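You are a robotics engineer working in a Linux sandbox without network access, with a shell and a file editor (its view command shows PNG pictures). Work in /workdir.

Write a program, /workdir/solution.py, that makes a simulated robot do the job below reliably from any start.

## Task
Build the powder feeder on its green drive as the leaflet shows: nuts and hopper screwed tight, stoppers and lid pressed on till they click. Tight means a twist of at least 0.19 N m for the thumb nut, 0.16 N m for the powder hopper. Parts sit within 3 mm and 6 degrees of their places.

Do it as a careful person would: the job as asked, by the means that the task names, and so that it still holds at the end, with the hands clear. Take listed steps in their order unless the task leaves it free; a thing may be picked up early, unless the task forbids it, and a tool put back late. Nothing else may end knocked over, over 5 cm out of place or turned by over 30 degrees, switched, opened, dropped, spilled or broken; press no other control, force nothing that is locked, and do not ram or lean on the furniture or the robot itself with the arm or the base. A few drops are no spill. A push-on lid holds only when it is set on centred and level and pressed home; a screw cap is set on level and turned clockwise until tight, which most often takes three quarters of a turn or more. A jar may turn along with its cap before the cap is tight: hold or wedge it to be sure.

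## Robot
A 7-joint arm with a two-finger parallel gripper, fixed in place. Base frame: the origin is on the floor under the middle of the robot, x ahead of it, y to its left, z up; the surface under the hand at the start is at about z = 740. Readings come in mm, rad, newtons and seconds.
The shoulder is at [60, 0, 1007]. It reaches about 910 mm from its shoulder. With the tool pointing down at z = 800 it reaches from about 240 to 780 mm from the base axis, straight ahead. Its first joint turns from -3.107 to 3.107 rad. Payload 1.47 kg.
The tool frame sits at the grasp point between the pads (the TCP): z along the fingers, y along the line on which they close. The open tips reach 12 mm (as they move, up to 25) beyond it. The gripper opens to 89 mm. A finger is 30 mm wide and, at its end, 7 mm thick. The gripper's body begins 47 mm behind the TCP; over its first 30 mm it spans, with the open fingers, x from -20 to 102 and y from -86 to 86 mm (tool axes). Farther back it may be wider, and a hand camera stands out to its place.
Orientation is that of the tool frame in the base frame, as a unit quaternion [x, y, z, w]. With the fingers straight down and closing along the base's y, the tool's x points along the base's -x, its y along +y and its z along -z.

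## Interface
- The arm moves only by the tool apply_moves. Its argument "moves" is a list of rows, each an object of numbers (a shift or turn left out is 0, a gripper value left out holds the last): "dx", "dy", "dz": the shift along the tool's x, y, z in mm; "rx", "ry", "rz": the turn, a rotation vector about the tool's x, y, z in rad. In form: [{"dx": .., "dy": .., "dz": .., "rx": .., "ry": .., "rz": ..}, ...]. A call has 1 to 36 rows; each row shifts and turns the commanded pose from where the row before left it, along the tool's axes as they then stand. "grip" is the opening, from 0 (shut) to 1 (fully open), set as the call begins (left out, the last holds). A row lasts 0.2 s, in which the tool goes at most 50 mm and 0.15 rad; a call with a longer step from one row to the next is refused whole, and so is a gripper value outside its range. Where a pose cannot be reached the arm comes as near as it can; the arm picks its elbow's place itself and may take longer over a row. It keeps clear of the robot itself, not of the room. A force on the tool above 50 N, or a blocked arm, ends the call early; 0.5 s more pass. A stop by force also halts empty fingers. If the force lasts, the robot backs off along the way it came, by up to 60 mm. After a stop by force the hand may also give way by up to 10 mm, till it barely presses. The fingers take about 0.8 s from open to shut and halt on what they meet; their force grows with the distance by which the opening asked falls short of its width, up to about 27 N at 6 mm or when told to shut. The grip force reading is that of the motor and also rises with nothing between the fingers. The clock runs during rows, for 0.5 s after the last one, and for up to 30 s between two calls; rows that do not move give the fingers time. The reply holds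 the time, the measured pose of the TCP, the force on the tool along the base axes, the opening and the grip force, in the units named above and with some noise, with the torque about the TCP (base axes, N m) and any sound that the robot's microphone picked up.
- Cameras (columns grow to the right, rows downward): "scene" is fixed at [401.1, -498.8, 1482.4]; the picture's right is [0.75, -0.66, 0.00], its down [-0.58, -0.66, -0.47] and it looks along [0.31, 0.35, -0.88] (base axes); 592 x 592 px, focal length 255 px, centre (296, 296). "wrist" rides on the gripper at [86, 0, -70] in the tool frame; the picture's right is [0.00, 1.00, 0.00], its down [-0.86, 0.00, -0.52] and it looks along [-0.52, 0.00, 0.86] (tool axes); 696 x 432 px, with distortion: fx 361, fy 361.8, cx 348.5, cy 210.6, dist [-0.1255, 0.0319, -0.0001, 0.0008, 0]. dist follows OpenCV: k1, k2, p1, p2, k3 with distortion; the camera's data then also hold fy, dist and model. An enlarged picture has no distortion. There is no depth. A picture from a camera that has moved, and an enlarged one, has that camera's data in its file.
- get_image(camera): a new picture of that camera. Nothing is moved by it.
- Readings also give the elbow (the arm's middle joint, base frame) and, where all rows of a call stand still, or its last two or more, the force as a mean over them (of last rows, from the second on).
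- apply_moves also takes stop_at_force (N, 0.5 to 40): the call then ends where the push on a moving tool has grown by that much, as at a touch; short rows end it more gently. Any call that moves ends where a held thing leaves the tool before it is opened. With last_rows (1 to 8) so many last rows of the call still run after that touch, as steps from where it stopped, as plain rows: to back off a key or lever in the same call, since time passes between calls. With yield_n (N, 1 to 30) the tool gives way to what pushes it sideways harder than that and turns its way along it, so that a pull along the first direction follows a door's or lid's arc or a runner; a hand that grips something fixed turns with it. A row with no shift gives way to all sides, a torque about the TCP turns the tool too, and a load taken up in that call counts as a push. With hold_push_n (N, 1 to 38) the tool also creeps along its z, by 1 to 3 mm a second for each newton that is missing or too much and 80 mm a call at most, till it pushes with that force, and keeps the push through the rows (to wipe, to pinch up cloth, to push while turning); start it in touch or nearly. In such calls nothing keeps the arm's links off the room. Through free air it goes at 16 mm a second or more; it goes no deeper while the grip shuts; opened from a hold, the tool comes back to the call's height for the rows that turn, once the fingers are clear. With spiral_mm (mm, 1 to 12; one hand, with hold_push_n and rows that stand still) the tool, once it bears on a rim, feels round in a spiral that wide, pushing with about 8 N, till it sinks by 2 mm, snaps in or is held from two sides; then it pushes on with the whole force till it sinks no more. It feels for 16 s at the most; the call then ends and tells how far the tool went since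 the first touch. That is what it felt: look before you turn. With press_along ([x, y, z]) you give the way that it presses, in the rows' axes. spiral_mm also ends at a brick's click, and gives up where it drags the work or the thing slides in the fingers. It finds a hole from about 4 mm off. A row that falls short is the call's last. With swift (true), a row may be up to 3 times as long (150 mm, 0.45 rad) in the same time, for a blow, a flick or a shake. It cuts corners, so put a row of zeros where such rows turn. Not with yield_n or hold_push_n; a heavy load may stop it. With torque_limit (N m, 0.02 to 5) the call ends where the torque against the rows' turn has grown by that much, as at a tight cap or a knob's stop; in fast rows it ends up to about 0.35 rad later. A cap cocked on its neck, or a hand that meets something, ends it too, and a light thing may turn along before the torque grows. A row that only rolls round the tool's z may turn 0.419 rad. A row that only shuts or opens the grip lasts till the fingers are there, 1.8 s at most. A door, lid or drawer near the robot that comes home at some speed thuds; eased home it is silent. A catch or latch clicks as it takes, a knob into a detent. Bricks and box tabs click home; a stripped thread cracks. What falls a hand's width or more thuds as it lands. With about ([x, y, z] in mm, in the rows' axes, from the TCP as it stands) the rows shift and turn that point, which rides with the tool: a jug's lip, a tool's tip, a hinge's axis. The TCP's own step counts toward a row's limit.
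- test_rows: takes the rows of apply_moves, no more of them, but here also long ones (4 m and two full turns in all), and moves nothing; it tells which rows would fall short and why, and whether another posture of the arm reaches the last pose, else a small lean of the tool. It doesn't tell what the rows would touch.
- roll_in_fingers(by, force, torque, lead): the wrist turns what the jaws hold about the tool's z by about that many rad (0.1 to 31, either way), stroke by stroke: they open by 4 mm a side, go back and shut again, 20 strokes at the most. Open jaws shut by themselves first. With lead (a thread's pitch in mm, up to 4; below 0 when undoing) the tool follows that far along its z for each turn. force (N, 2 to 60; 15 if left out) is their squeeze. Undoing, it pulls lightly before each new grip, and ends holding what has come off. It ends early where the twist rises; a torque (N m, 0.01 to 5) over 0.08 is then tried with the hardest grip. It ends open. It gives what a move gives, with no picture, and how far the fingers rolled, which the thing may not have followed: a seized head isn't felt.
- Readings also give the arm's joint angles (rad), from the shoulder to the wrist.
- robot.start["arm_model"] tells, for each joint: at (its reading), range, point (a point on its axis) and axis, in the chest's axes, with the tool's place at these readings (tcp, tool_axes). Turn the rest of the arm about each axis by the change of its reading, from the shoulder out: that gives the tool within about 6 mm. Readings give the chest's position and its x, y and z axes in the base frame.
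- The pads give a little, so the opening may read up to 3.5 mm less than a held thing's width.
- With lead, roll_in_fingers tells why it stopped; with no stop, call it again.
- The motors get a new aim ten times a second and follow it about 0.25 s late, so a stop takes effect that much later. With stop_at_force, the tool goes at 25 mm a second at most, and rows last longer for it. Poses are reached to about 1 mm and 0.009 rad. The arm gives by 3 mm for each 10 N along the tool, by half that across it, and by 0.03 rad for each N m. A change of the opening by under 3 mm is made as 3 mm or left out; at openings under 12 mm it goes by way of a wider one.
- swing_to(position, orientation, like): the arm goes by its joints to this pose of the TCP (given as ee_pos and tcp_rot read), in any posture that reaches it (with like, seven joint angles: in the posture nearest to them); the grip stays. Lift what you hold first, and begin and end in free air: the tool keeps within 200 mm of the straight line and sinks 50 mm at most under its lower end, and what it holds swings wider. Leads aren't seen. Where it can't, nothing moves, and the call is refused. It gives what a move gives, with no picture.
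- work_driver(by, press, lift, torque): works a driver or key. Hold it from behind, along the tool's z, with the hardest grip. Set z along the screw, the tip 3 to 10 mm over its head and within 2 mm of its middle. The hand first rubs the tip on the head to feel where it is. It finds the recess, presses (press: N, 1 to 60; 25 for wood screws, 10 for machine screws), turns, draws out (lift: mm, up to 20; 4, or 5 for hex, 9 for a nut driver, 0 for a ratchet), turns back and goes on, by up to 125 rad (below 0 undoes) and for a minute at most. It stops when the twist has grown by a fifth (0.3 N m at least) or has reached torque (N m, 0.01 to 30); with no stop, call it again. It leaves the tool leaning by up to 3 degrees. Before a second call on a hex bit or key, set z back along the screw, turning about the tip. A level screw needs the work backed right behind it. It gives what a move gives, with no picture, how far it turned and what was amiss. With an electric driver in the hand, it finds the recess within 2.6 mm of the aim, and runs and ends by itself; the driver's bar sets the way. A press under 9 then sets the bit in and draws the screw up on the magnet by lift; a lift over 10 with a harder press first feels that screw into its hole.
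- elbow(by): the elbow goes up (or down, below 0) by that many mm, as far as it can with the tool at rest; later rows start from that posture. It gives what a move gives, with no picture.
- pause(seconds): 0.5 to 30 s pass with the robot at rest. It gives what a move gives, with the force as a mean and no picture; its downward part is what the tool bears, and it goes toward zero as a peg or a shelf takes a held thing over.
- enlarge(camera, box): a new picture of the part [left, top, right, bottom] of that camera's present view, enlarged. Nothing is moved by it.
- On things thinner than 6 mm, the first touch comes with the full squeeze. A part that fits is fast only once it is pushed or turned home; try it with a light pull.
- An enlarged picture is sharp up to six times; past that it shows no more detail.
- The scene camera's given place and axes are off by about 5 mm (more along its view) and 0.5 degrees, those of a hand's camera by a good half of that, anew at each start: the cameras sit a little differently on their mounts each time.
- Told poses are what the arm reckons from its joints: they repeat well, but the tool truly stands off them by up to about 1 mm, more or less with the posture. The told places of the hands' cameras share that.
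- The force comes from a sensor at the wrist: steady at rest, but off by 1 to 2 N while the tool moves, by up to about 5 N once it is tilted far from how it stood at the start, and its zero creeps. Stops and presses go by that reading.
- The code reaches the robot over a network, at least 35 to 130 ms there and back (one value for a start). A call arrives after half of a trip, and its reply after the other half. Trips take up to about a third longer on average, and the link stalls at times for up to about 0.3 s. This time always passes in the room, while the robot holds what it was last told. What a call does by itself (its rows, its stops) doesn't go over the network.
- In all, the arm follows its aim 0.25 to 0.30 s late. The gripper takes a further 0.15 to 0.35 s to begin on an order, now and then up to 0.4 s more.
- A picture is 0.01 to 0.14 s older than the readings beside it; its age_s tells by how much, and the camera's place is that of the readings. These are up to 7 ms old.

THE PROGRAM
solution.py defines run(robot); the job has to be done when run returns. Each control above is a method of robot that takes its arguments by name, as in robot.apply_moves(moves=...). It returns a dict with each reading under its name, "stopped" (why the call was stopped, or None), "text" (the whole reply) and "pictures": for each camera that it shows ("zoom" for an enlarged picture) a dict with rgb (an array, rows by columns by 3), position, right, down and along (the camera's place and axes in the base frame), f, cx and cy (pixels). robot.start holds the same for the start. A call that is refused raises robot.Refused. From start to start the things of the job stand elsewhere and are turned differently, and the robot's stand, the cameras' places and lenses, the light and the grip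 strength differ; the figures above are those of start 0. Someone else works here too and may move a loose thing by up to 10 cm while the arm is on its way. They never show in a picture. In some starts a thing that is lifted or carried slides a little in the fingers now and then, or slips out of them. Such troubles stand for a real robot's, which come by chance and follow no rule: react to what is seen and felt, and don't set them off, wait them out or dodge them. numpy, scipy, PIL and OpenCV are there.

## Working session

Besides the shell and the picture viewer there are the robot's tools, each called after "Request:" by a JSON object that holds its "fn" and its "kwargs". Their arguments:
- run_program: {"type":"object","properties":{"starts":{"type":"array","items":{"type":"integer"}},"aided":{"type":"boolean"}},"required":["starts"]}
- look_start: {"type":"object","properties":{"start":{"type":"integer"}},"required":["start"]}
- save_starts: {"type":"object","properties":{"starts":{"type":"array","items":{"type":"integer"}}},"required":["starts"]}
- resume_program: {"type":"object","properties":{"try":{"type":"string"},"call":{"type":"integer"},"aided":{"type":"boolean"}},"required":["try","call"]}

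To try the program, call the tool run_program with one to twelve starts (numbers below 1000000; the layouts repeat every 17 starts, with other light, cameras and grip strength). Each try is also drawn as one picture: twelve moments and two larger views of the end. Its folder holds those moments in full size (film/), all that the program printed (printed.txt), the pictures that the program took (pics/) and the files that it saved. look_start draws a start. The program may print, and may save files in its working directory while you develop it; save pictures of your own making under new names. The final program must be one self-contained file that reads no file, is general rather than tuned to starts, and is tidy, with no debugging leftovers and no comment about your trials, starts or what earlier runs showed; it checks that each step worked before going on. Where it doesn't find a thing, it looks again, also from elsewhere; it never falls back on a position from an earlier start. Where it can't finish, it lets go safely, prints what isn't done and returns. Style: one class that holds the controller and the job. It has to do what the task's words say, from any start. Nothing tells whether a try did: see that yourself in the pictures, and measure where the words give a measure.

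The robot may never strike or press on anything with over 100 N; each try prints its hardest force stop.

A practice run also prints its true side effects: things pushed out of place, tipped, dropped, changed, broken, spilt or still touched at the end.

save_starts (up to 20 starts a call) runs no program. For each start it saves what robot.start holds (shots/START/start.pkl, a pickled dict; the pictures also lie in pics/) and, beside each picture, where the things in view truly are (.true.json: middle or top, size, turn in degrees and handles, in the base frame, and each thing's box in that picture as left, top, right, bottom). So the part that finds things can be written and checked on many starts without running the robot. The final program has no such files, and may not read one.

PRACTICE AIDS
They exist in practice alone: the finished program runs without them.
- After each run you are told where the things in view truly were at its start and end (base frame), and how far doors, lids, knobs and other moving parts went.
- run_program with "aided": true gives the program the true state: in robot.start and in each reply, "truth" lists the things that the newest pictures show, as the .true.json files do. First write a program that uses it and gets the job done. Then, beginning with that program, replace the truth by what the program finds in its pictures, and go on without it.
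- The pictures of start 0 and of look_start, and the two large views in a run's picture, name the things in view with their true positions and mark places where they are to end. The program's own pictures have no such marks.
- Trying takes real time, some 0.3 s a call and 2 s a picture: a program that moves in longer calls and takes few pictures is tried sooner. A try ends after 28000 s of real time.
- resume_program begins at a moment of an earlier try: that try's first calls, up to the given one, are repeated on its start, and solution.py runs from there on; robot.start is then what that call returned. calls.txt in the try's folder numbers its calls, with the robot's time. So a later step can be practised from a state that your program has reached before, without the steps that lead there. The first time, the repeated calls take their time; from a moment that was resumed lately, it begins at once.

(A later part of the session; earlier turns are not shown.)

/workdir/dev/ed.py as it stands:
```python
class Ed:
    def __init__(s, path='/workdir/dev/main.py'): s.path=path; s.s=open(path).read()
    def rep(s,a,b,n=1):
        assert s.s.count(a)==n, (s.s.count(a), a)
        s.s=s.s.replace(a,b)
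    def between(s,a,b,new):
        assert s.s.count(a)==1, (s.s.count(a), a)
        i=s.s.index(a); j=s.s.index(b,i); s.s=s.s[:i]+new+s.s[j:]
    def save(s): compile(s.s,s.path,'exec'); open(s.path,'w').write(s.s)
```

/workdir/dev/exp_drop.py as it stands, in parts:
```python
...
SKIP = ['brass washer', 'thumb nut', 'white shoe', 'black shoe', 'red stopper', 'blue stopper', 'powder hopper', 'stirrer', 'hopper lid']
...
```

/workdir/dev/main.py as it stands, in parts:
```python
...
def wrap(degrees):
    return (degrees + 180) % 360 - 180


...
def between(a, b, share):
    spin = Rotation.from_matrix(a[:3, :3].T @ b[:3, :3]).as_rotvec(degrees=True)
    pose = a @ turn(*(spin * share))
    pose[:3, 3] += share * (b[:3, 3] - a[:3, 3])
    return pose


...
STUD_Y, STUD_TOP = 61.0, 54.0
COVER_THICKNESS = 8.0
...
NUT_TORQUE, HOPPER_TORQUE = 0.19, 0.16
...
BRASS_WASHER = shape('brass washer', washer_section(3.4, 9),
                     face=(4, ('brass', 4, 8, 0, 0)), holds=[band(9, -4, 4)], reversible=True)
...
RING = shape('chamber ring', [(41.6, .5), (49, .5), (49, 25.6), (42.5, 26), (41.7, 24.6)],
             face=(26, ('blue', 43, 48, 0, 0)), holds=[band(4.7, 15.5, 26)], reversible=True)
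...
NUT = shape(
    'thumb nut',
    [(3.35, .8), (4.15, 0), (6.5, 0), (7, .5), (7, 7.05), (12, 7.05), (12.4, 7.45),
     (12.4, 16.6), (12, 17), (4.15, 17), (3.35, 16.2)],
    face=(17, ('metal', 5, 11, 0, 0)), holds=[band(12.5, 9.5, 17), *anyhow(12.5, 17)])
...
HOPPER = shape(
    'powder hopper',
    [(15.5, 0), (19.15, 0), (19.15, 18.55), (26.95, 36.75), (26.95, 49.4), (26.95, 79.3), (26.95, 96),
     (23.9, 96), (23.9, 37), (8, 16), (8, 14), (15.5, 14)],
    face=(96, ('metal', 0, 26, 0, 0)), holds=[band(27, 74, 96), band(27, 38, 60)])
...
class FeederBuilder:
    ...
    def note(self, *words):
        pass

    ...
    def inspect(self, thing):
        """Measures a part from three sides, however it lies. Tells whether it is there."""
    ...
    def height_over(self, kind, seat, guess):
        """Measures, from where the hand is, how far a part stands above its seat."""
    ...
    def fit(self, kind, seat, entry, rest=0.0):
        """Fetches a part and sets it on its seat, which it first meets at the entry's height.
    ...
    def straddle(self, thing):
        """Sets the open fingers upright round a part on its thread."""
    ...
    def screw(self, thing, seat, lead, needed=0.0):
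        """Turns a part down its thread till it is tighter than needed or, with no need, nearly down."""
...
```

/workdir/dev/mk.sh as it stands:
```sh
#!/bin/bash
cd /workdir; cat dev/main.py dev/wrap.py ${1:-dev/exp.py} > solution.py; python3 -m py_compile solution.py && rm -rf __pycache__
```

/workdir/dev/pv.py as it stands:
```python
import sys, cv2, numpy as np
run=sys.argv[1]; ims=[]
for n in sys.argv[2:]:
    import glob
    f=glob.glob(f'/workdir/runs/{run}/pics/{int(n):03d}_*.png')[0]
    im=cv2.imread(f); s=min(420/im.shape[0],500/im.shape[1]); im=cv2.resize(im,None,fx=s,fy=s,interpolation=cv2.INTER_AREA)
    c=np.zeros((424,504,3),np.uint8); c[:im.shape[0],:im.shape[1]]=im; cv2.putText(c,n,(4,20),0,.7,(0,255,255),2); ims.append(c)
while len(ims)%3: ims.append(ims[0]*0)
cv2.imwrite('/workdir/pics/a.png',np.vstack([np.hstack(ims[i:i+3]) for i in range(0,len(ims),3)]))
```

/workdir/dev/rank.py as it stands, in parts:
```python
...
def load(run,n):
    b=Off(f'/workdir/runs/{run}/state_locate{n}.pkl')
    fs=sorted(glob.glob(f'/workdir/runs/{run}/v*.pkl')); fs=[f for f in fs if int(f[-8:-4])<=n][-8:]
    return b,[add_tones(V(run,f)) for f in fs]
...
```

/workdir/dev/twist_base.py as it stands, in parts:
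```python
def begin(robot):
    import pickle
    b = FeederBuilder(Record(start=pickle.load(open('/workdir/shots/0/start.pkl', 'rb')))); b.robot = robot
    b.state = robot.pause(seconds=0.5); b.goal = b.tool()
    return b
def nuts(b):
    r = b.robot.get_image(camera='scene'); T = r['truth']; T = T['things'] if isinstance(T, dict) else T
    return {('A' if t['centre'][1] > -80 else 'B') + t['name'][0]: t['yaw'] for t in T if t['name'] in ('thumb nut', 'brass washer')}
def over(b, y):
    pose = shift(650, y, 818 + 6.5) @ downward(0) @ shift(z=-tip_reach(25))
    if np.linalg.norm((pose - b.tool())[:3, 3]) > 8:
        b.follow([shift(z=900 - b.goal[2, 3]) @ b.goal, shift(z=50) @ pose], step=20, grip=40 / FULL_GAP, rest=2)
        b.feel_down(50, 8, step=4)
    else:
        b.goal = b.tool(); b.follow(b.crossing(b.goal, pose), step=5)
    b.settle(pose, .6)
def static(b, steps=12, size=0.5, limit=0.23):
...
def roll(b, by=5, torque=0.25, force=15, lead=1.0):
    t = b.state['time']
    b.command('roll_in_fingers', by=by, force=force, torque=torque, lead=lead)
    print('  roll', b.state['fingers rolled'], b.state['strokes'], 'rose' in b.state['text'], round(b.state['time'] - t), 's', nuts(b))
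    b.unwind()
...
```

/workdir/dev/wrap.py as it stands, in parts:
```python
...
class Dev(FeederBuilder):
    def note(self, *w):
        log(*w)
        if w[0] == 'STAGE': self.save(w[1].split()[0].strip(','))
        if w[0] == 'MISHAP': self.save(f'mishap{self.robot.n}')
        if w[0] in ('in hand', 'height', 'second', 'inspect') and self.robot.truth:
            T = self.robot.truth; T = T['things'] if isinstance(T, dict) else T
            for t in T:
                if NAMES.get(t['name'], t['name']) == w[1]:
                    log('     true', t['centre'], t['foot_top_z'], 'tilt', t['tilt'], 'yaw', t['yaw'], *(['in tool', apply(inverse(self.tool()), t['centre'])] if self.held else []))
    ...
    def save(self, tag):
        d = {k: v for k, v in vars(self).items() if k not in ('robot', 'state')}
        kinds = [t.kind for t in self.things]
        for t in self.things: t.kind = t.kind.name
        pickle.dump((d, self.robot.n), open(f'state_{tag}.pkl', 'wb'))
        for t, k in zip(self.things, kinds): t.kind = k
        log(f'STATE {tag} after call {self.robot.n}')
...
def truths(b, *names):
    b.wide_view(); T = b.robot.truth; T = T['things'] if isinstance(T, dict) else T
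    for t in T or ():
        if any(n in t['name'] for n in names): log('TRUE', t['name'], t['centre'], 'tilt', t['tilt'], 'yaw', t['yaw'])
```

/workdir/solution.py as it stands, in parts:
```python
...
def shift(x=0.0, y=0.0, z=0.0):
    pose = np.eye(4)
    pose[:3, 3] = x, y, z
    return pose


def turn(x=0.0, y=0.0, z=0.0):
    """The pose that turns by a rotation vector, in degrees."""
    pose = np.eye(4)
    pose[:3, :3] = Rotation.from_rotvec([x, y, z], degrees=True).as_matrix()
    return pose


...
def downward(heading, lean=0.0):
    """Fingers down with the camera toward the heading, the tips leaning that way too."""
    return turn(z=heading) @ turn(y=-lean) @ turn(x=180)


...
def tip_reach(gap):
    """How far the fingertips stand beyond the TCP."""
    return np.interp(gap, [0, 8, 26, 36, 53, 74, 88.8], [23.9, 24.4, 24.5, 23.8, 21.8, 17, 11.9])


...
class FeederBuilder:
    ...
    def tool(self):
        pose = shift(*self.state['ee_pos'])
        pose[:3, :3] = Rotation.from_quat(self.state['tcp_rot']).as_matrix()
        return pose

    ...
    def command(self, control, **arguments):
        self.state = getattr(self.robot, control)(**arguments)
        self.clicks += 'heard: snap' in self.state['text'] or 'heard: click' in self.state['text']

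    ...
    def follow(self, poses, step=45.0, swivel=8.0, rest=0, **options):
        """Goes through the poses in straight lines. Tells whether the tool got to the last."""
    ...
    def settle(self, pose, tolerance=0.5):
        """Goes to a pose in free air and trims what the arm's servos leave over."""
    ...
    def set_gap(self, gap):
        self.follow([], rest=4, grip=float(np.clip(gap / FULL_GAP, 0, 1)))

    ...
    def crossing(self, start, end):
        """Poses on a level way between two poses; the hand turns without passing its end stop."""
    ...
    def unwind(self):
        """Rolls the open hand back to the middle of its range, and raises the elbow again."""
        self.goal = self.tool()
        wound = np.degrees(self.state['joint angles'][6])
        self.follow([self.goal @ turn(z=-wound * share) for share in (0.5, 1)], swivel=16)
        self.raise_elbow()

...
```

```bash
cd /workdir; grep -n roll runs/034_start300/calls.txt; grep -h "roll_in" runs/0{24,26,28,31}*/log.txt | grep "rose" | grep "'lead': 1.0" | sed -E "s/.* t [0-9.]+ \[ *[0-9.]+ +(-[0-9.]+).*fingers rolled: ([0-9.]+) \| strokes: ([0-9]+).*/\1 \2 \3/" | awk '{print ($1>-80?"A":"B"), $2, $3}' | sort | tr '\n' ';'
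cat > dev/twist.py <<'EOF'
def run(robot):
    b = begin(robot); print(nuts(b))
    print('B'); over(b, B); roll(b, by=7)
    print('A'); over(b, A); roll(b, by=10)
    print('B'); over(b, B); roll(b); over(b, B); static(b)
    print('A'); over(b, A); static(b)
    for torque in (0.25, 0.25, 0.4):
        print('A', torque); over(b, A); roll(b, torque=torque)
    for torque in (0.1, 0.19, 0.25):
        print('A undo', torque); over(b, A); roll(b, by=-1, torque=torque, lead=-1.0)
    for torque in (0.1, 0.19, 0.25):
        print('B undo', torque); over(b, B); roll(b, by=-1, torque=torque, lead=-1.0)
EOF
cat dev/final_034.py dev/twist_base.py dev/twist.py > solution.py
```

```text
189:189 445.6 s roll_in_fingers
194:194 504.1 s roll_in_fingers
226:226 614.2 s roll_in_fingers
231:231 683.8 s roll_in_fingers
237:237 707.4 s roll_in_fingers
248:248 748.3 s roll_in_fingers
254:254 766.5 s roll_in_fingers
264:264 790.2 s roll_in_fingers
391:391 1072.6 s roll_in_fingers
A 0.017 2;A 0.175 2;A 0.297 2;A 3.211 4;A 3.316 4;A 3.316 4;A 3.595 4;A 3.892 4;A 3.979 4;A 4.503 4;A 4.765 4;A 5.411 4;A 5.585 4;A 5.69 4;A 5.986 6;A 6.021 6;A 6.597 7;A 6.981 5;B 0.017 2;B 0.017 2;B 0.017 2;B 0.017 2;B 0.017 2;B 0.017 2;B 0.017 2;B 0.017 2;B 0.017 2;B 0.035 2;B 0.175 2;B 0.175 2;B 0.297 2;B 0.297 2;B 0.367 2;B 0.367 2;B 0.367 2;B 0.384 2;B 0.541 2;B 0.942 2;B 1.484 3;B 1.885 3;B 1.885 3;B 1.885 3;B 1.885 3;B 1.885 3;B 1.885 3;B 1.902 3;B 1.902 3;B 1.92 3;B 2.182 3;B 2.304 3;B 2.304 3;B 2.583 3;B 2.583 3;B 2.601 3;
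```

Request:
{"fn": "resume_program", "kwargs": {"try": "034_start300", "call": 236, "aided": true}}

```text
start 300: the program ran to its end; ended at 1008 s after 127 calls; force stops 0; side effects: none; picture: runs/040_start300/film.png
truly, at the start (base frame, mm): white thrust washer middle [712.0, 85.0, 771.0], turned 90.0 degrees; metering disc middle [836.0, -381.0, 748.0], turned 75.0 degrees; chamber ring middle [700.0, -270.0, 753.0], turned 65.0 degrees; chamber cover middle [515.0, -224.0, 752.0], turned -95.0 degrees; brass washer middle [660.0, 80.0, 771.0], turned 90.0 degrees; brass washer middle [660.0, 130.0, 771.0], turned 90.0 degrees; spreader shoe middle [608.0, 80.0, 760.0], turned 90.0 degrees; suction shoe middle [608.0, 130.0, 760.0], turned 90.0 degrees; stirrer middle [785.0, 120.0, 795.0], turned 90.0 degrees; thumb nut middle [691.0, 183.0, 770.0], turned 66.0 degrees; thumb nut middle [675.0, 232.0, 770.0], turned 89.0 degrees; gas stopper middle [608.0, 180.0, 768.0], turned 90.0 degrees; outlet stopper middle [608.0, 230.0, 768.0], turned 90.0 degrees; powder hopper middle [636.0, -399.0, 788.0], turned -69.0 degrees; hopper lid middle [774.0, 221.0, 757.0], turned 112.0 degrees
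truly, at the end (base frame, mm): chamber ring middle [649.0, -80.0, 793.0], turned 54.0 degrees; chamber cover middle [651.0, -80.0, 818.0], turned -90.0 degrees; brass washer middle [650.0, -141.0, 816.0], turned 63.0 degrees; brass washer middle [650.0, -19.0, 816.0], turned 69.0 degrees; suction shoe middle [608.0, 130.0, 760.0], turned 90.0 degrees; thumb nut middle [650.0, -19.0, 826.0], turned 38.0 degrees; thumb nut middle [650.0, -141.0, 826.0], turned -78.0 degrees; powder hopper middle [636.0, -399.0, 788.0], turned -69.0 degrees; feeder leaflet middle [962.0, 17.0, 873.0], turned -87.0 degrees; knurled nut middle [664.0, -511.0, 766.0], turned 90.0 degrees; brass bush middle [616.0, -511.0, 764.0], turned 90.0 degrees; locating pin middle [570.0, -511.0, 763.0], turned 90.0 degrees; knurled nut middle [664.0, -557.0, 766.0], turned 90.0 degrees; brass bush middle [616.0, -557.0, 764.0], turned 90.0 degrees; spatter cap middle [710.0, -557.0, 766.0], turned 90.0 degrees; locating pin middle [570.0, -557.0, 763.0], turned 90.0 degrees
{'Bb': 64.0, 'Ab': 73.0, 'At': -31.0, 'Bt': 61.0}
B
  roll 1.972 3 True 16 s {'Bb': 63.0, 'Ab': 73.0, 'At': -31.0, 'Bt': -78.0}
A
  roll 4.503 4 True 28 s {'Bb': 63.0, 'Ab': 71.0, 'At': 51.0, 'Bt': -78.0}
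B
  roll 0.017 2 True 12 s {'Bb': 63.0, 'Ab': 71.0, 'At': 51.0, 'Bt': -78.0}
  static [0.12, 0.11, 0.14, 0.11, 0.14, 0.16, 0.15, 0.18, 0.23, 0.2, 0.19, 0.2] held [0.14, 0.16, 0.1, 0.09, 0.09, 0.11] F [0.6, -0.5, 0.8] {'Bb': 62.0, 'Ab': 71.0, 'At': 51.0, 'Bt': -79.0}
A
  static [0.1, 0.1, 0.11, 0.13, 0.13, 0.13, 0.11, 0.11, 0.13, 0.12, 0.18, 0.11] held [0.11, 0.07, 0.08, 0.09, 0.08, 0.08] F [0.2, -0.5, 0.9] {'Bb': 62.0, 'Ab': 68.0, 'At': 45.0, 'Bt': -79.0}
A 0.25
  roll 0.017 2 True 12 s {'Bb': 62.0, 'Ab': 68.0, 'At': 40.0, 'Bt': -79.0}
A 0.25
  roll 0.017 2 True 12 s {'Bb': 62.0, 'Ab': 68.0, 'At': 37.0, 'Bt': -79.0}
A 0.4
  roll 4.992 3 False 21 s {'Bb': 62.0, 'Ab': 68.0, 'At': 30.0, 'Bt': -79.0}
A undo 0.1
  roll 0.0 2 True 12 s {'Bb': 62.0, 'Ab': 68.0, 'At': 30.0, 'Bt': -79.0}
A undo 0.19
  roll -0.017 2 True 13 s {'Bb': 62.0, 'Ab': 68.0, 'At': 32.0, 'Bt': -79.0}
A undo 0.25
  roll -0.279 2 True 14 s {'Bb': 62.0, 'Ab': 69.0, 'At': 38.0, 'Bt': -79.0}
B undo 0.1
  roll 0.0 2 True 13 s {'Bb': 63.0, 'Ab': 69.0, 'At': 38.0, 'Bt': -79.0}
B undo 0.19
  roll -0.017 2 True 12 s {'Bb': 63.0, 'Ab': 69.0, 'At': 38.0, 'Bt': -78.0}
B undo 0.25
  roll -0.017 2 True 12 s {'Bb': 63.0, 'Ab': 69.0, 'At': 38.0, 'Bt': -78.0}
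```

```bash
cd /workdir; cat > dev/twist.py <<'EOF'
def run(robot):
    b = begin(robot); print(nuts(b))
    print('A'); over(b, A); roll(b, by=10)
    over(b, A); static(b)
    print('B'); over(b, B); roll(b, by=7)
    over(b, B); static(b)
    print('A'); over(b, A); roll(b); over(b, A); static(b)
EOF
cat dev/final_034.py dev/twist_base.py dev/twist.py > solution.py
```

```text
(no output)
```

Request:
{"fn": "resume_program", "kwargs": {"try": "034_start300", "call": 236, "aided": true}}

```text
start 300: the program ran to its end; ended at 876 s after 100 calls; force stops 0; side effects: none; picture: runs/041_start300/film.png
truly, at the start (base frame, mm): white thrust washer middle [712.0, 85.0, 771.0], turned 90.0 degrees; metering disc middle [836.0, -381.0, 748.0], turned 75.0 degrees; chamber ring middle [700.0, -270.0, 753.0], turned 65.0 degrees; chamber cover middle [515.0, -224.0, 752.0], turned -95.0 degrees; brass washer middle [660.0, 80.0, 771.0], turned 90.0 degrees; brass washer middle [660.0, 130.0, 771.0], turned 90.0 degrees; spreader shoe middle [608.0, 80.0, 760.0], turned 90.0 degrees; suction shoe middle [608.0, 130.0, 760.0], turned 90.0 degrees; stirrer middle [785.0, 120.0, 795.0], turned 90.0 degrees; thumb nut middle [691.0, 183.0, 770.0], turned 66.0 degrees; thumb nut middle [675.0, 232.0, 770.0], turned 89.0 degrees; gas stopper middle [608.0, 180.0, 768.0], turned 90.0 degrees; outlet stopper middle [608.0, 230.0, 768.0], turned 90.0 degrees; powder hopper middle [636.0, -399.0, 788.0], turned -69.0 degrees; hopper lid middle [774.0, 221.0, 757.0], turned 112.0 degrees
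truly, at the end (base frame, mm): chamber ring middle [649.0, -80.0, 793.0], turned 54.0 degrees; chamber cover middle [651.0, -80.0, 818.0], turned -90.0 degrees; brass washer middle [650.0, -141.0, 816.0], turned 60.0 degrees; brass washer middle [650.0, -19.0, 816.0], turned 68.0 degrees; spreader shoe middle [608.0, 80.0, 760.0], turned 90.0 degrees; suction shoe middle [608.0, 130.0, 760.0], turned 90.0 degrees; stirrer middle [785.0, 120.0, 795.0], turned 90.0 degrees; thumb nut middle [650.0, -19.0, 826.0], turned -20.0 degrees; thumb nut middle [650.0, -141.0, 826.0], turned 18.0 degrees; gas stopper middle [608.0, 180.0, 768.0], turned 90.0 degrees; powder hopper middle [636.0, -399.0, 788.0], turned -69.0 degrees; feeder leaflet middle [962.0, 17.0, 873.0], turned -87.0 degrees
{'Bb': 64.0, 'Ab': 73.0, 'At': -31.0, 'Bt': 61.0}
A
  roll 5.864 4 True 28 s {'Bb': 64.0, 'Ab': 73.0, 'At': -12.0, 'Bt': 61.0}
  static [0.1, 0.12, 0.12, 0.12, 0.12, 0.1, 0.1, 0.1, 0.12, 0.11, 0.13, 0.11] held [0.08, 0.08, 0.11, 0.1, 0.09, 0.08] F [-0.3, -0.7, 0.7] {'Bb': 64.0, 'Ab': 70.0, 'At': -18.0, 'Bt': 61.0}
B
  roll 0.82 2 True 15 s {'Bb': 63.0, 'Ab': 70.0, 'At': -18.0, 'Bt': 24.0}
  static [0.11, 0.1, 0.11, 0.12, 0.1, 0.12, 0.12, 0.12, 0.12, 0.12, 0.11, 0.12] held [0.09, 0.1, 0.08, 0.09, 0.07, 0.08] F [0.2, -0.6, 0.7] {'Bb': 60.0, 'Ab': 70.0, 'At': -18.0, 'Bt': 18.0}
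A
  roll 0.017 2 True 13 s {'Bb': 60.0, 'Ab': 69.0, 'At': -19.0, 'Bt': 18.0}
  static [0.03, 0.06, 0.09, 0.1, 0.13, 0.12, 0.09, 0.14, 0.15, 0.13, 0.18, 0.12] held [0.12, 0.09, 0.09, 0.1, 0.1, 0.09] F [-1.9, 2.7, 1.8] {'Bb': 60.0, 'Ab': 68.0, 'At': -20.0, 'Bt': 18.0}
```

```bash
cd /workdir; cat >> dev/twist_base.py <<'EOF'
def slow(b, calls, size, swivel):
    b.set_gap(0); b.follow([], rest=2); out = []
    for i in range(calls):
        b.follow([b.goal @ turn(z=size)], swivel=swivel)
        n = nuts(b); out.append((b.state['moment'][2], int(n['At']), int(n['Bt'])))
    print('  slow', size, swivel, ' '.join(f'{m}:{a}/{c}' for m, a, c in out), nuts(b))
    b.set_gap(40); b.follow([], rest=3); b.unwind()
EOF
cat > dev/twist.py <<'EOF'
def run(robot):
    b = begin(robot); print(nuts(b))
    print('B'); over(b, B); roll(b, by=7)
    print('A'); over(b, A); roll(b, by=10)
    over(b, A); slow(b, 12, 10, 0.4)
    over(b, A); slow(b, 12, 10, 0.4)
    over(b, A); static(b)
    over(b, B); static(b)
EOF
cat dev/final_034.py dev/twist_base.py dev/twist.py > solution.py
```

```text
(no output)
```

Request:
{"fn": "resume_program", "kwargs": {"try": "034_start300", "call": 236, "aided": true}}

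```text
start 300: the program ran to its end; ended at 978 s after 128 calls; force stops 0; side effects: none; picture: runs/042_start300/film.png
truly, at the start (base frame, mm): white thrust washer middle [712.0, 85.0, 771.0], turned 90.0 degrees; metering disc middle [836.0, -381.0, 748.0], turned 75.0 degrees; chamber ring middle [700.0, -270.0, 753.0], turned 65.0 degrees; chamber cover middle [515.0, -224.0, 752.0], turned -95.0 degrees; brass washer middle [660.0, 80.0, 771.0], turned 90.0 degrees; brass washer middle [660.0, 130.0, 771.0], turned 90.0 degrees; spreader shoe middle [608.0, 80.0, 760.0], turned 90.0 degrees; suction shoe middle [608.0, 130.0, 760.0], turned 90.0 degrees; stirrer middle [785.0, 120.0, 795.0], turned 90.0 degrees; thumb nut middle [691.0, 183.0, 770.0], turned 66.0 degrees; thumb nut middle [675.0, 232.0, 770.0], turned 89.0 degrees; gas stopper middle [608.0, 180.0, 768.0], turned 90.0 degrees; outlet stopper middle [608.0, 230.0, 768.0], turned 90.0 degrees; powder hopper middle [636.0, -399.0, 788.0], turned -69.0 degrees; hopper lid middle [774.0, 221.0, 757.0], turned 112.0 degrees
truly, at the end (base frame, mm): chamber ring middle [649.0, -80.0, 793.0], turned 54.0 degrees; chamber cover middle [651.0, -80.0, 818.0], turned -90.0 degrees; brass washer middle [650.0, -141.0, 816.0], turned 63.0 degrees; brass washer middle [650.0, -19.0, 816.0], turned 65.0 degrees; spreader shoe middle [608.0, 80.0, 760.0], turned 90.0 degrees; thumb nut middle [650.0, -19.0, 826.0], turned 29.0 degrees; thumb nut middle [650.0, -141.0, 826.0], turned -79.0 degrees; powder hopper middle [636.0, -399.0, 788.0], turned -69.0 degrees; feeder leaflet middle [962.0, 17.0, 873.0], turned -87.0 degrees; knurled nut middle [664.0, -511.0,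 766.0], turned 90.0 degrees; brass bush middle [616.0, -511.0, 764.0], turned 90.0 degrees; locating pin middle [570.0, -511.0, 763.0], turned 90.0 degrees; knurled nut middle [664.0, -557.0, 766.0], turned 90.0 degrees; brass bush middle [616.0, -557.0, 764.0], turned 90.0 degrees; spatter cap middle [710.0, -557.0, 766.0], turned 90.0 degrees; locating pin middle [570.0, -557.0, 763.0], turned 90.0 degrees
{'Bb': 64.0, 'Ab': 73.0, 'At': -31.0, 'Bt': 61.0}
B
  roll 1.972 3 True 17 s {'Bb': 63.0, 'Ab': 73.0, 'At': -31.0, 'Bt': -78.0}
A
  roll 3.805 4 False 29 s {'Bb': 63.0, 'Ab': 71.0, 'At': 44.0, 'Bt': -78.0}
  slow 10 0.4 0.18:38/-78 0.19:29/-78 0.22:29/-78 0.11:29/-78 0.36:29/-78 0.24:29/-78 0.11:29/-78 0.32:29/-78 0.22:29/-78 0.12:29/-78 0.35:29/-78 0.23:29/-78 {'Bb': 63.0, 'Ab': 65.0, 'At': 29.0, 'Bt': -78.0}
  slow 10 0.4 0.09:29/-78 0.33:29/-78 0.22:29/-78 0.13:29/-78 0.35:29/-78 0.24:29/-78 0.11:29/-78 0.36:29/-78 0.24:29/-78 0.12:29/-78 0.37:29/-78 0.24:29/-78 {'Bb': 63.0, 'Ab': 65.0, 'At': 29.0, 'Bt': -78.0}
  static [0.23, 0.22, 0.22, 0.21, 0.17, 0.14, 0.13, 0.18, 0.13, 0.13, 0.17, 0.11] held [0.1, 0.13, 0.1, 0.07, 0.06, 0.07] F [-0.3, -0.5, 0.4] {'Bb': 63.0, 'Ab': 65.0, 'At': 29.0, 'Bt': -78.0}
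  static [0.1, 0.1, 0.12, 0.12, 0.16, 0.16, 0.15, 0.18, 0.25] held [0.18, 0.13, 0.18, 0.19, 0.13, 0.13] F [0.6, 2.3, 0.7] {'Bb': 63.0, 'Ab': 65.0, 'At': 29.0, 'Bt': -79.0}
```

```bash
cd /workdir
cat > dev/twist.py <<'EOF'
def run(robot):
    b = begin(robot); print(nuts(b))
    over(b, A); slow(b, 20, 5, 0.4)
    over(b, A); slow(b, 20, 5, 0.4)
    over(b, B); slow(b, 12, 5, 0.4)
    over(b, A); slow(b, 12, 5, 0.4)
    over(b, B); roll(b); roll(b); print(nuts(b))
EOF
cat dev/final_034.py dev/twist_base.py dev/twist.py > solution.py
```

```text
(no output)
```

Request:
{"fn": "resume_program", "kwargs": {"try": "034_start311", "call": 294, "aided": true}}

```text
start 311: the program ran to its end; ended at 1167 s after 176 calls; force stops 0; side effects: none; picture: runs/043_start311/film.png
truly, at the start (base frame, mm): metering disc middle [751.0, -379.0, 748.0], turned 65.0 degrees; chamber ring middle [705.0, -218.0, 753.0], turned 116.0 degrees; chamber cover middle [531.0, -225.0, 752.0], turned -123.0 degrees; brass washer middle [660.0, 130.0, 771.0], turned 90.0 degrees; spreader shoe middle [608.0, 80.0, 760.0], turned 90.0 degrees; suction shoe middle [608.0, 130.0, 760.0], turned 90.0 degrees; stirrer middle [785.0, 120.0, 795.0], turned 90.0 degrees; thumb nut middle [668.0, 168.0, 770.0], turned 83.0 degrees; thumb nut middle [679.0, 216.0, 770.0], turned 93.0 degrees; gas stopper middle [608.0, 180.0, 768.0], turned 90.0 degrees; outlet stopper middle [608.0, 230.0, 768.0], turned 90.0 degrees; powder hopper middle [634.0, -417.0, 788.0], turned -109.0 degrees; hopper lid middle [764.0, 249.0, 757.0], turned 79.0 degrees
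truly, at the end (base frame, mm): chamber ring middle [651.0, -80.0, 793.0], turned 92.0 degrees; chamber cover middle [651.0, -80.0, 818.0], turned -90.0 degrees; brass washer middle [650.0, -141.0, 816.0], turned 71.0 degrees; brass washer middle [650.0, -18.0, 816.0], turned 36.0 degrees; spreader shoe middle [608.0, 80.0, 760.0], turned 90.0 degrees; suction shoe middle [608.0, 130.0, 760.0], turned 90.0 degrees; stirrer middle [785.0, 120.0, 795.0], turned 90.0 degrees; thumb nut middle [650.0, -141.0, 826.0], turned -74.0 degrees; thumb nut middle [650.0, -19.0, 826.0], turned 69.0 degrees; powder hopper middle [634.0, -417.0, 788.0], turned -109.0 degrees; hopper lid middle [764.0, 249.0, 757.0], turned 79.0 degrees; feeder leaflet middle [950.0, -19.0, 873.0], turned -92.0 degrees; knurled nut middle [664.0, -511.0, 766.0], turned 90.0 degrees; brass bush middle [616.0, -511.0, 764.0], turned 90.0 degrees; locating pin middle [570.0, -511.0, 763.0], turned 90.0 degrees; knurled nut middle [664.0, -557.0, 766.0], turned 90.0 degrees
{'Bb': 71.0, 'Ab': 36.0, 'Bt': -75.0, 'At': 167.0}
  slow 5 0.4 0.04:163/-75 0.15:158/-75 0.16:154/-75 0.18:149/-75 0.09:144/-75 0.14:139/-75 0.08:134/-75 0.1:129/-75 0.27:125/-75 0.25:121/-75 0.25:119/-75 0.22:117/-75 0.13:116/-75 0.13:116/-75 0.05:116/-75 0.17:115/-75 0.25:114/-75 0.26:110/-75 0.26:106/-75 0.2:103/-74 {'Bb': 71.0, 'Ab': 36.0, 'Bt': -74.0, 'At': 103.0}
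  slow 5 0.4 0.19:102/-74 0.21:98/-74 0.2:94/-74 0.18:90/-74 0.16:85/-74 0.31:81/-74 0.25:78/-74 0.19:78/-74 0.15:77/-74 0.03:77/-74 -0.03:77/-74 0.21:77/-74 0.33:76/-74 0.25:75/-74 0.22:74/-74 0.15:74/-74 0.1:74/-74 0.14:74/-74 0.32:74/-74 0.3:73/-74 {'Bb': 71.0, 'Ab': 36.0, 'Bt': -74.0, 'At': 73.0}
  slow 5 0.4 0.28:73/-74 0.26:73/-74 0.21:73/-74 0.13:73/-74 0.01:73/-74 0.16:73/-74 0.37:73/-74 0.26:73/-74 -0.08:73/-74 0.15:73/-74 0.04:73/-74 0.19:73/-74 {'Bb': 71.0, 'Ab': 36.0, 'Bt': -74.0, 'At': 73.0}
  slow 5 0.4 0.31:73/-74 0.28:72/-74 0.24:71/-74 0.23:71/-74 0.18:71/-74 0.01:71/-74 0.24:71/-74 0.36:70/-74 0.31:69/-74 0.24:69/-74 0.2:69/-74 0.15:69/-74 {'Bb': 71.0, 'Ab': 36.0, 'Bt': -74.0, 'At': 69.0}
  roll 4.992 5 False 30 s {'Bb': 71.0, 'Ab': 36.0, 'Bt': -74.0, 'At': 69.0}
  roll 0.017 2 True 12 s {'Bb': 71.0, 'Ab': 36.0, 'Bt': -74.0, 'At': 69.0}
{'Bb': 71.0, 'Ab': 36.0, 'Bt': -74.0, 'At': 69.0}
```

```bash
cd /workdir; cat >> dev/twist_base.py <<'EOF'
def hop(b):
    r = b.robot.get_image(camera='scene'); T = r['truth']; T = T['things'] if isinstance(T, dict) else T
    return next((t['yaw'] for t in T if t['name'] == 'powder hopper'), None)
def over_hopper(b):
    pose = shift(666, -80, 816 + 71) @ downward(0) @ shift(z=-tip_reach(54))
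    b.goal = b.tool(); b.follow(b.crossing(b.goal, pose), step=5); b.settle(pose, .6)
EOF
cat > dev/twist.py <<'EOF'
def run(robot):
    b = begin(robot); b.unwind(); print(hop(b)); over_hopper(b)
    b.set_gap(0); b.follow([], rest=3); out = []
    for i in range(40):
        b.follow([b.goal @ turn(z=0.5)], rest=1, swivel=0.3)
        out.append((b.state['moment'][2], hop(b)))
        if 'heard' in b.state['text']: print(b.state['text'])
        if abs(out[-1][0]) > 0.4: break
    print(out); held = []
    for i in range(8):
        b.command('pause', seconds=0.5); held.append(b.state['moment'][2])
    print(held, hop(b)); out = []
    for i in range(20):
        b.follow([b.goal @ turn(z=-0.5)], rest=1, swivel=0.3)
        out.append((b.state['moment'][2], hop(b)))
        if out[-1][0] < -0.4: break
    print('undo', out)
    b.set_gap(70); print(hop(b))
EOF
cat dev/final_034.py dev/twist_base.py dev/twist.py > solution.py
```

```text
(no output)
```

Request:
{"fn": "resume_program", "kwargs": {"try": "034_start300", "call": 391, "aided": true}}

```text
start 300: the program ran to its end; ended at 1158 s after 118 calls; force stops 0; side effects: none; picture: runs/044_start300/film.png
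truly, at the start (base frame, mm): white thrust washer middle [712.0, 85.0, 771.0], turned 90.0 degrees; metering disc middle [836.0, -381.0, 748.0], turned 75.0 degrees; chamber ring middle [700.0, -270.0, 753.0], turned 65.0 degrees; chamber cover middle [515.0, -224.0, 752.0], turned -95.0 degrees; brass washer middle [660.0, 80.0, 771.0], turned 90.0 degrees; brass washer middle [660.0, 130.0, 771.0], turned 90.0 degrees; spreader shoe middle [608.0, 80.0, 760.0], turned 90.0 degrees; suction shoe middle [608.0, 130.0, 760.0], turned 90.0 degrees; stirrer middle [785.0, 120.0, 795.0], turned 90.0 degrees; thumb nut middle [691.0, 183.0, 770.0], turned 66.0 degrees; thumb nut middle [675.0, 232.0, 770.0], turned 89.0 degrees; gas stopper middle [608.0, 180.0, 768.0], turned 90.0 degrees; outlet stopper middle [608.0, 230.0, 768.0], turned 90.0 degrees; powder hopper middle [636.0, -399.0, 788.0], turned -69.0 degrees; hopper lid middle [774.0, 221.0, 757.0], turned 112.0 degrees
truly, at the end (base frame, mm): chamber ring middle [649.0, -80.0, 793.0], turned 54.0 degrees; chamber cover middle [650.0, -80.0, 818.0], turned -90.0 degrees; brass washer middle [650.0, -141.0, 816.0], turned 63.0 degrees; brass washer middle [650.0, -19.0, 816.0], turned 70.0 degrees; thumb nut middle [650.0, -19.0, 826.0], turned 45.0 degrees; thumb nut middle [650.0, -141.0, 826.0], turned -79.0 degrees; gas stopper middle [613.0, -22.0, 820.0], turned 81.0 degrees; outlet stopper middle [614.0, -138.0, 820.0], turned 60.0 degrees; powder hopper middle [666.0, -80.0, 864.0], turned -39.0 degrees; feeder leaflet middle [962.0, 17.0, 873.0], turned -87.0 degrees
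-40.0
[(0.26, -40.0), (0.26, -40.0), (0.28, -41.0), (0.29, -41.0), (0.29, -42.0), (0.28, -42.0), (0.31, -43.0), (0.31, -43.0), (0.31, -44.0), (0.29, -44.0), (0.32, -45.0), (0.31, -45.0), (0.3, -46.0), (0.31, -46.0), (0.32, -47.0), (0.32, -47.0), (0.3, -48.0), (0.3, -48.0), (0.35, -49.0), (0.33, -49.0), (0.26, -49.0), (0.26, -49.0), (0.26, -49.0), (0.24, -49.0), (0.22, -49.0), (0.23, -49.0), (0.21, -49.0), (0.25, -49.0), (0.4, -49.0), (0.45, -49.0)]
[0.44, 0.42, 0.43, 0.42, 0.43, 0.42, 0.42, 0.43] -49.0
undo [(0.3, -49.0), (0.03, -49.0), (-0.24, -49.0), (-0.27, -48.0), (-0.26, -48.0), (-0.28, -47.0), (-0.27, -47.0), (-0.26, -46.0), (-0.25, -46.0), (-0.27, -45.0), (-0.26, -45.0), (-0.27, -44.0), (-0.28, -43.0), (-0.27, -43.0), (-0.26, -42.0), (-0.27, -42.0), (-0.26, -41.0), (-0.25, -41.0), (-0.23, -40.0), (-0.22, -40.0)]
-39.0
```

```bash
cd /workdir; python3 - <<'EOF'
import json,glob
for f in sorted(glob.glob('/workdir/runs/034_start306/pics/*.json')):
    n=int(f.split('/')[-1][:3]); d=json.load(open(f))
    if 175<n<285: print(f.split('/')[-1][:-5], [round(x) for x in d['position']], end=' | ')
EOF
```

```text
176_zoom [746, 91, 858] | 179_zoom [735, -159, 938] | 185_zoom [735, -159, 935] | 189_zoom [673, 207, 938] | 191_zoom [737, 227, 891] | 200_wrist [712, 92, 1180] | 202_wrist [695, -170, 1180] | 204_wrist [579, -404, 1180] | 206_wrist [480, -351, 1170] | 209_wrist [592, -132, 1170] | 211_wrist [598, 115, 1170] | 213_wrist [467, 182, 1160] | 215_wrist [420, -261, 1160] | 219_zoom [718, 195, 938] | 221_zoom [785, 211, 891] | 227_zoom [785, 211, 866] | 230_zoom [737, -10, 952] | 236_zoom [737, -9, 953] | 241_zoom [737, -21, 924] | 249_zoom [736, -22, 921] | 255_zoom [737, -22, 917] | 258_zoom [657, 231, 938] | 260_zoom [724, 242, 891] | 265_zoom [724, 242, 866] | 268_zoom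 [736, -153, 950] | 275_zoom [735, -153, 954] | 280_zoom [734, -161, 924] | 
```

```bash
cd /workdir; python3 dev/pv.py 034_start306 189 191 211 219 221 258; sed -n 168,186p runs/034_start306/calls.txt | tr '\n' ';'
```

```text
168 339.7 s apply_moves;169 341.1 s apply_moves;170 343.3 s apply_moves;171 347.2 s apply_moves;172 347.3 s get_image;173 349.9 s apply_moves;174 349.9 s get_image;175 352.6 s apply_moves;176 352.6 s get_image;177 354.6 s apply_moves;178 354.6 s get_image;179 357.1 s apply_moves;180 357.1 s get_image;181 359.5 s apply_moves;182 359.6 s get_image;183 361.6 s apply_moves;184 361.6 s get_image;185 364.8 s apply_moves;186 364.9 s get_image;
```

View /workdir/pics/a.png

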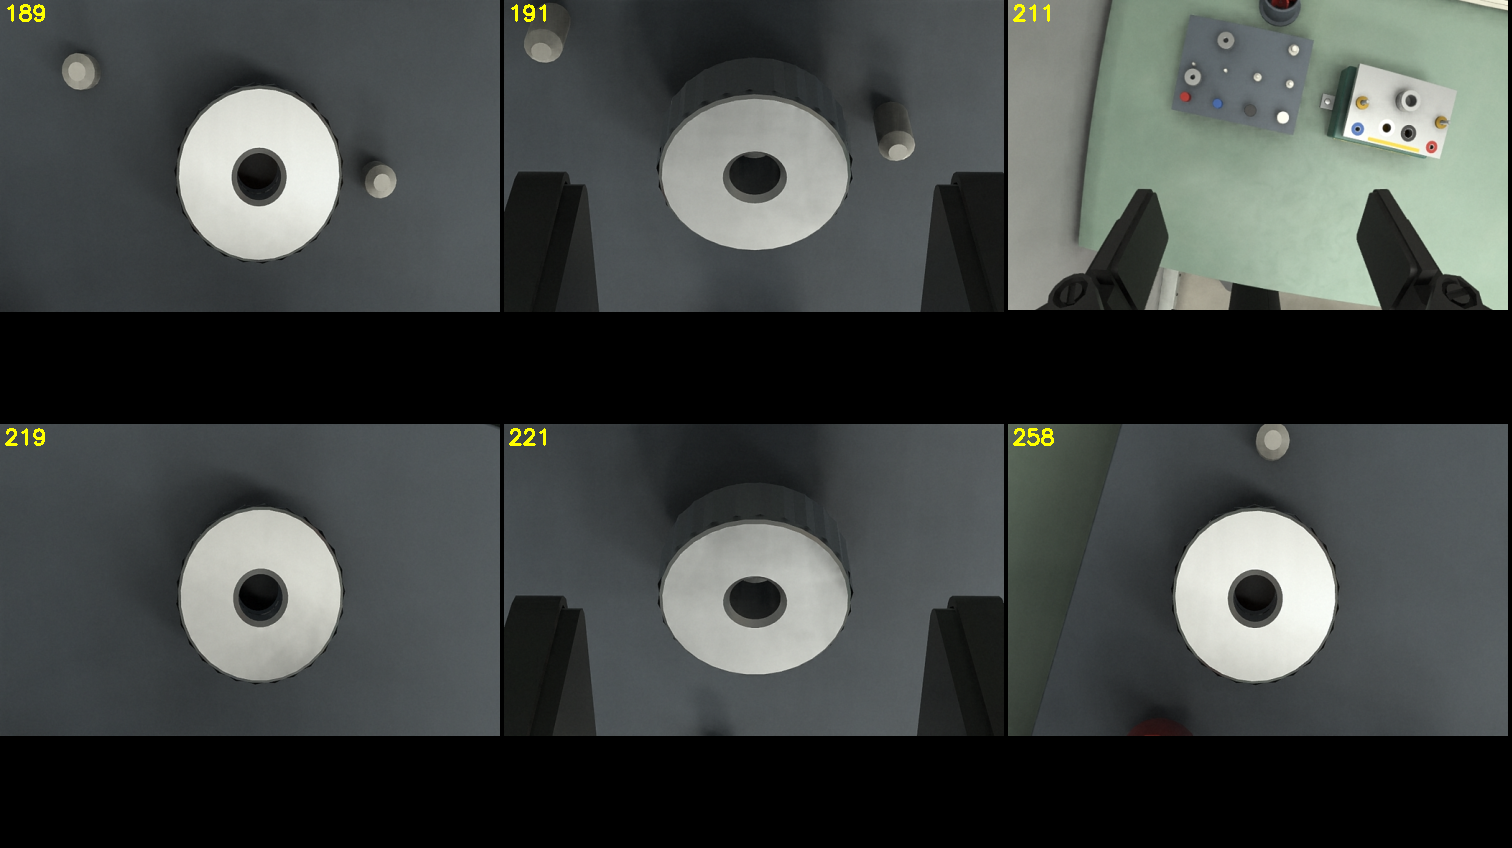

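```bash
cd /workdir/dev; cp main.py main_v7.py; cat > t1.py <<'EOF'
from ed import Ed
e = Ed()
e.rep("NUT_TORQUE, HOPPER_TORQUE = 0.19, 0.16\n", "NUT_TWIST, HOPPER_TWIST, FIRM_TWIST = 0.19, 0.16, 0.3\n")
e.between("    def screw(self, thing, seat, lead, needed=0.0):", "    # ------------------------------------------------------------ the job", '''    def let_be(self, thing):
        """Draws the open fingers up off a part on its thread."""
        self.follow([shift(z=thing.kind.height - thing.kind.holds[0].low + 20) @ self.goal], step=10)

    def left_to_go(self, thing, seat):
        """Straddles a part on its thread and measures how far it stands above its seat."""
        self.straddle(thing)
        try:
            height = self.height_over(thing.kind, seat, (thing.pose - seat)[2, 3])
        except LookupError:
            self.let_be(thing)
            if not self.inspect(thing) or np.linalg.norm((thing.pose - seat)[:2, 3]) > 3:
                raise
            height = (thing.pose - seat)[2, 3]
            thing.pose = seat @ shift(z=height)
            self.straddle(thing)
        thing.pose = seat @ shift(z=height)
        return height

    def run_down(self, thing, seat, lead, short=0.0):
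        """Rolls a part down its thread till it is snug, or about that much short of its seat."""
        kind, snug = thing.kind, False
        for _ in range(9):
            height = self.left_to_go(thing, seat)
            if height < 1.2 and (snug or short):
                return self.let_be(thing)
            if snug:
                raise RuntimeError(f'the {kind.name} jams on its thread')
            angle = 2 * np.pi * max(height - short, 0) / lead + (0 if short else 5)
            self.command('roll_in_fingers', by=min(float(angle), 30), force=15, torque=0.1 if short else 0.25, lead=lead)
            snug = 'rose to the torque' in self.state['text'] or height < 0.3
            thing.pose = seat @ shift(z=max(height - self.state['fingers rolled'] * lead / (2 * np.pi), 0))
            self.unwind()
        raise RuntimeError(f'the {kind.name} does not go down its thread')

    def tighten(self, thing, needed, stride):
        """Twists a snug part on slowly, by strides in degrees, till it stands more than the needed twist.

        A quick roll meets more drag than the part holds at rest, so the twist is read between strides.
        """
        for _ in range(4):
            self.straddle(thing)
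            zero, twists = self.state['moment'][2], np.zeros(0)
            self.set_gap(0)
            while len(twists) < 36 and (twists > FIRM_TWIST).sum() < 2:
                self.follow([self.goal @ turn(z=stride)], swivel=0.4)
                twists = np.append(twists, self.state['moment'][2] - zero)
            self.note('twists', thing.kind.name, twists)
            self.set_gap(thing.kind.holds[0].width + 14)
            self.unwind()
            if (twists[-12:] > 1.2 * needed).sum() >= 2:
                return self.let_be(thing)
        raise RuntimeError(f'the {thing.kind.name} does not get tight')

''')
e.between('''        """One nut tightened alone would lever''', "        cover = self.things[1]\n        planned", '''        """One nut tightened alone would lever the cover up, so both are run down first and tightened by turns."""
        seats = [self.drive.pose @ shift(0, y, RING.height + COVER_THICKNESS) for y in (STUD_Y, -STUD_Y)]
        for seat in seats:
            self.fit(BRASS_WASHER, seat, entry=20)
        seats, nuts = [seat @ shift(z=BRASS_WASHER.height) for seat in seats], []
        for seat, short in zip(seats, (0.8, 0.0)):
            nuts.append(self.fit(NUT, seat, entry=10, rest=6.4))
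            self.run_down(nuts[-1], seat, lead=1.0, short=short)
        self.run_down(nuts[0], seats[0], lead=1.0)
        for nut in nuts + nuts[:1]:
            self.tighten(nut, NUT_TWIST, stride=4.0)
''')
e.rep("""        self.screw(self.fit(HOPPER, seat, entry=12, rest=3.3), seat, lead=2.0, needed=HOPPER_TORQUE)
""", """        hopper = self.fit(HOPPER, seat, entry=12, rest=3.3)
        self.run_down(hopper, seat, lead=2.0)
        self.tighten(hopper, HOPPER_TWIST, stride=0.6)
""")
e.save()
EOF
./py t1.py; grep -n "screw" main.py wrap.py exp*.py
```

```text
main.py:1643:    # ------------------------------------------------------------ pressing and screwing
exp_drop.py:2:    def screw(self, thing, seat, lead, needed=0.0):
exp_drop.py:3:        if thing.kind is HOPPER and HOPPER.name not in SKIP: super().screw(thing, seat, lead, needed)
```

```bash
cd /workdir/dev; cat > t1.py <<'EOF'
from ed import Ed
e = Ed()
e.rep("""                return self.let_be(thing)
            if snug:""", """                self.let_be(thing)
                return
            if snug:""")
e.rep("""                return self.let_be(thing)
        raise""", """                self.let_be(thing)
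                return
        raise""")
e.rep("""            angle = 2 * np.pi * max(height - short, 0) / lead + (0 if short else 5)
            self.command('roll_in_fingers', by=min(float(angle), 30), force=15, torque=0.1 if short else 0.25, lead=lead)
""", """            angle = float(min(2 * np.pi * max(height - short, 0) / lead + (0 if short else 5), 30))
            self.command('roll_in_fingers', by=angle, force=15, torque=0.1 if short else 0.25, lead=lead)
""")
e.save()
s=open('/workdir/dev/exp_drop.py').read()
s=s.replace("""    def screw(self, thing, seat, lead, needed=0.0):
        if thing.kind is HOPPER and HOPPER.name not in SKIP: super().screw(thing, seat, lead, needed)
""","""    def run_down(self, thing, *a, **k):
        if thing.kind is HOPPER and HOPPER.name not in SKIP: super().run_down(thing, *a, **k)
    def tighten(self, *a, **k): pass
""")
open('/workdir/dev/exp_drop.py','w').write(s)
s=open('/workdir/dev/wrap.py').read()
s=s.replace("        if w[0] == 'STAGE':","        if w[0] == 'twists' and self.robot.truth: truths(self, 'thumb', 'powder')\n        if w[0] == 'STAGE':")
open('/workdir/dev/wrap.py','w').write(s)
EOF
./py t1.py; cd ..; dev/mk.sh
```

```text
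(no output)
```

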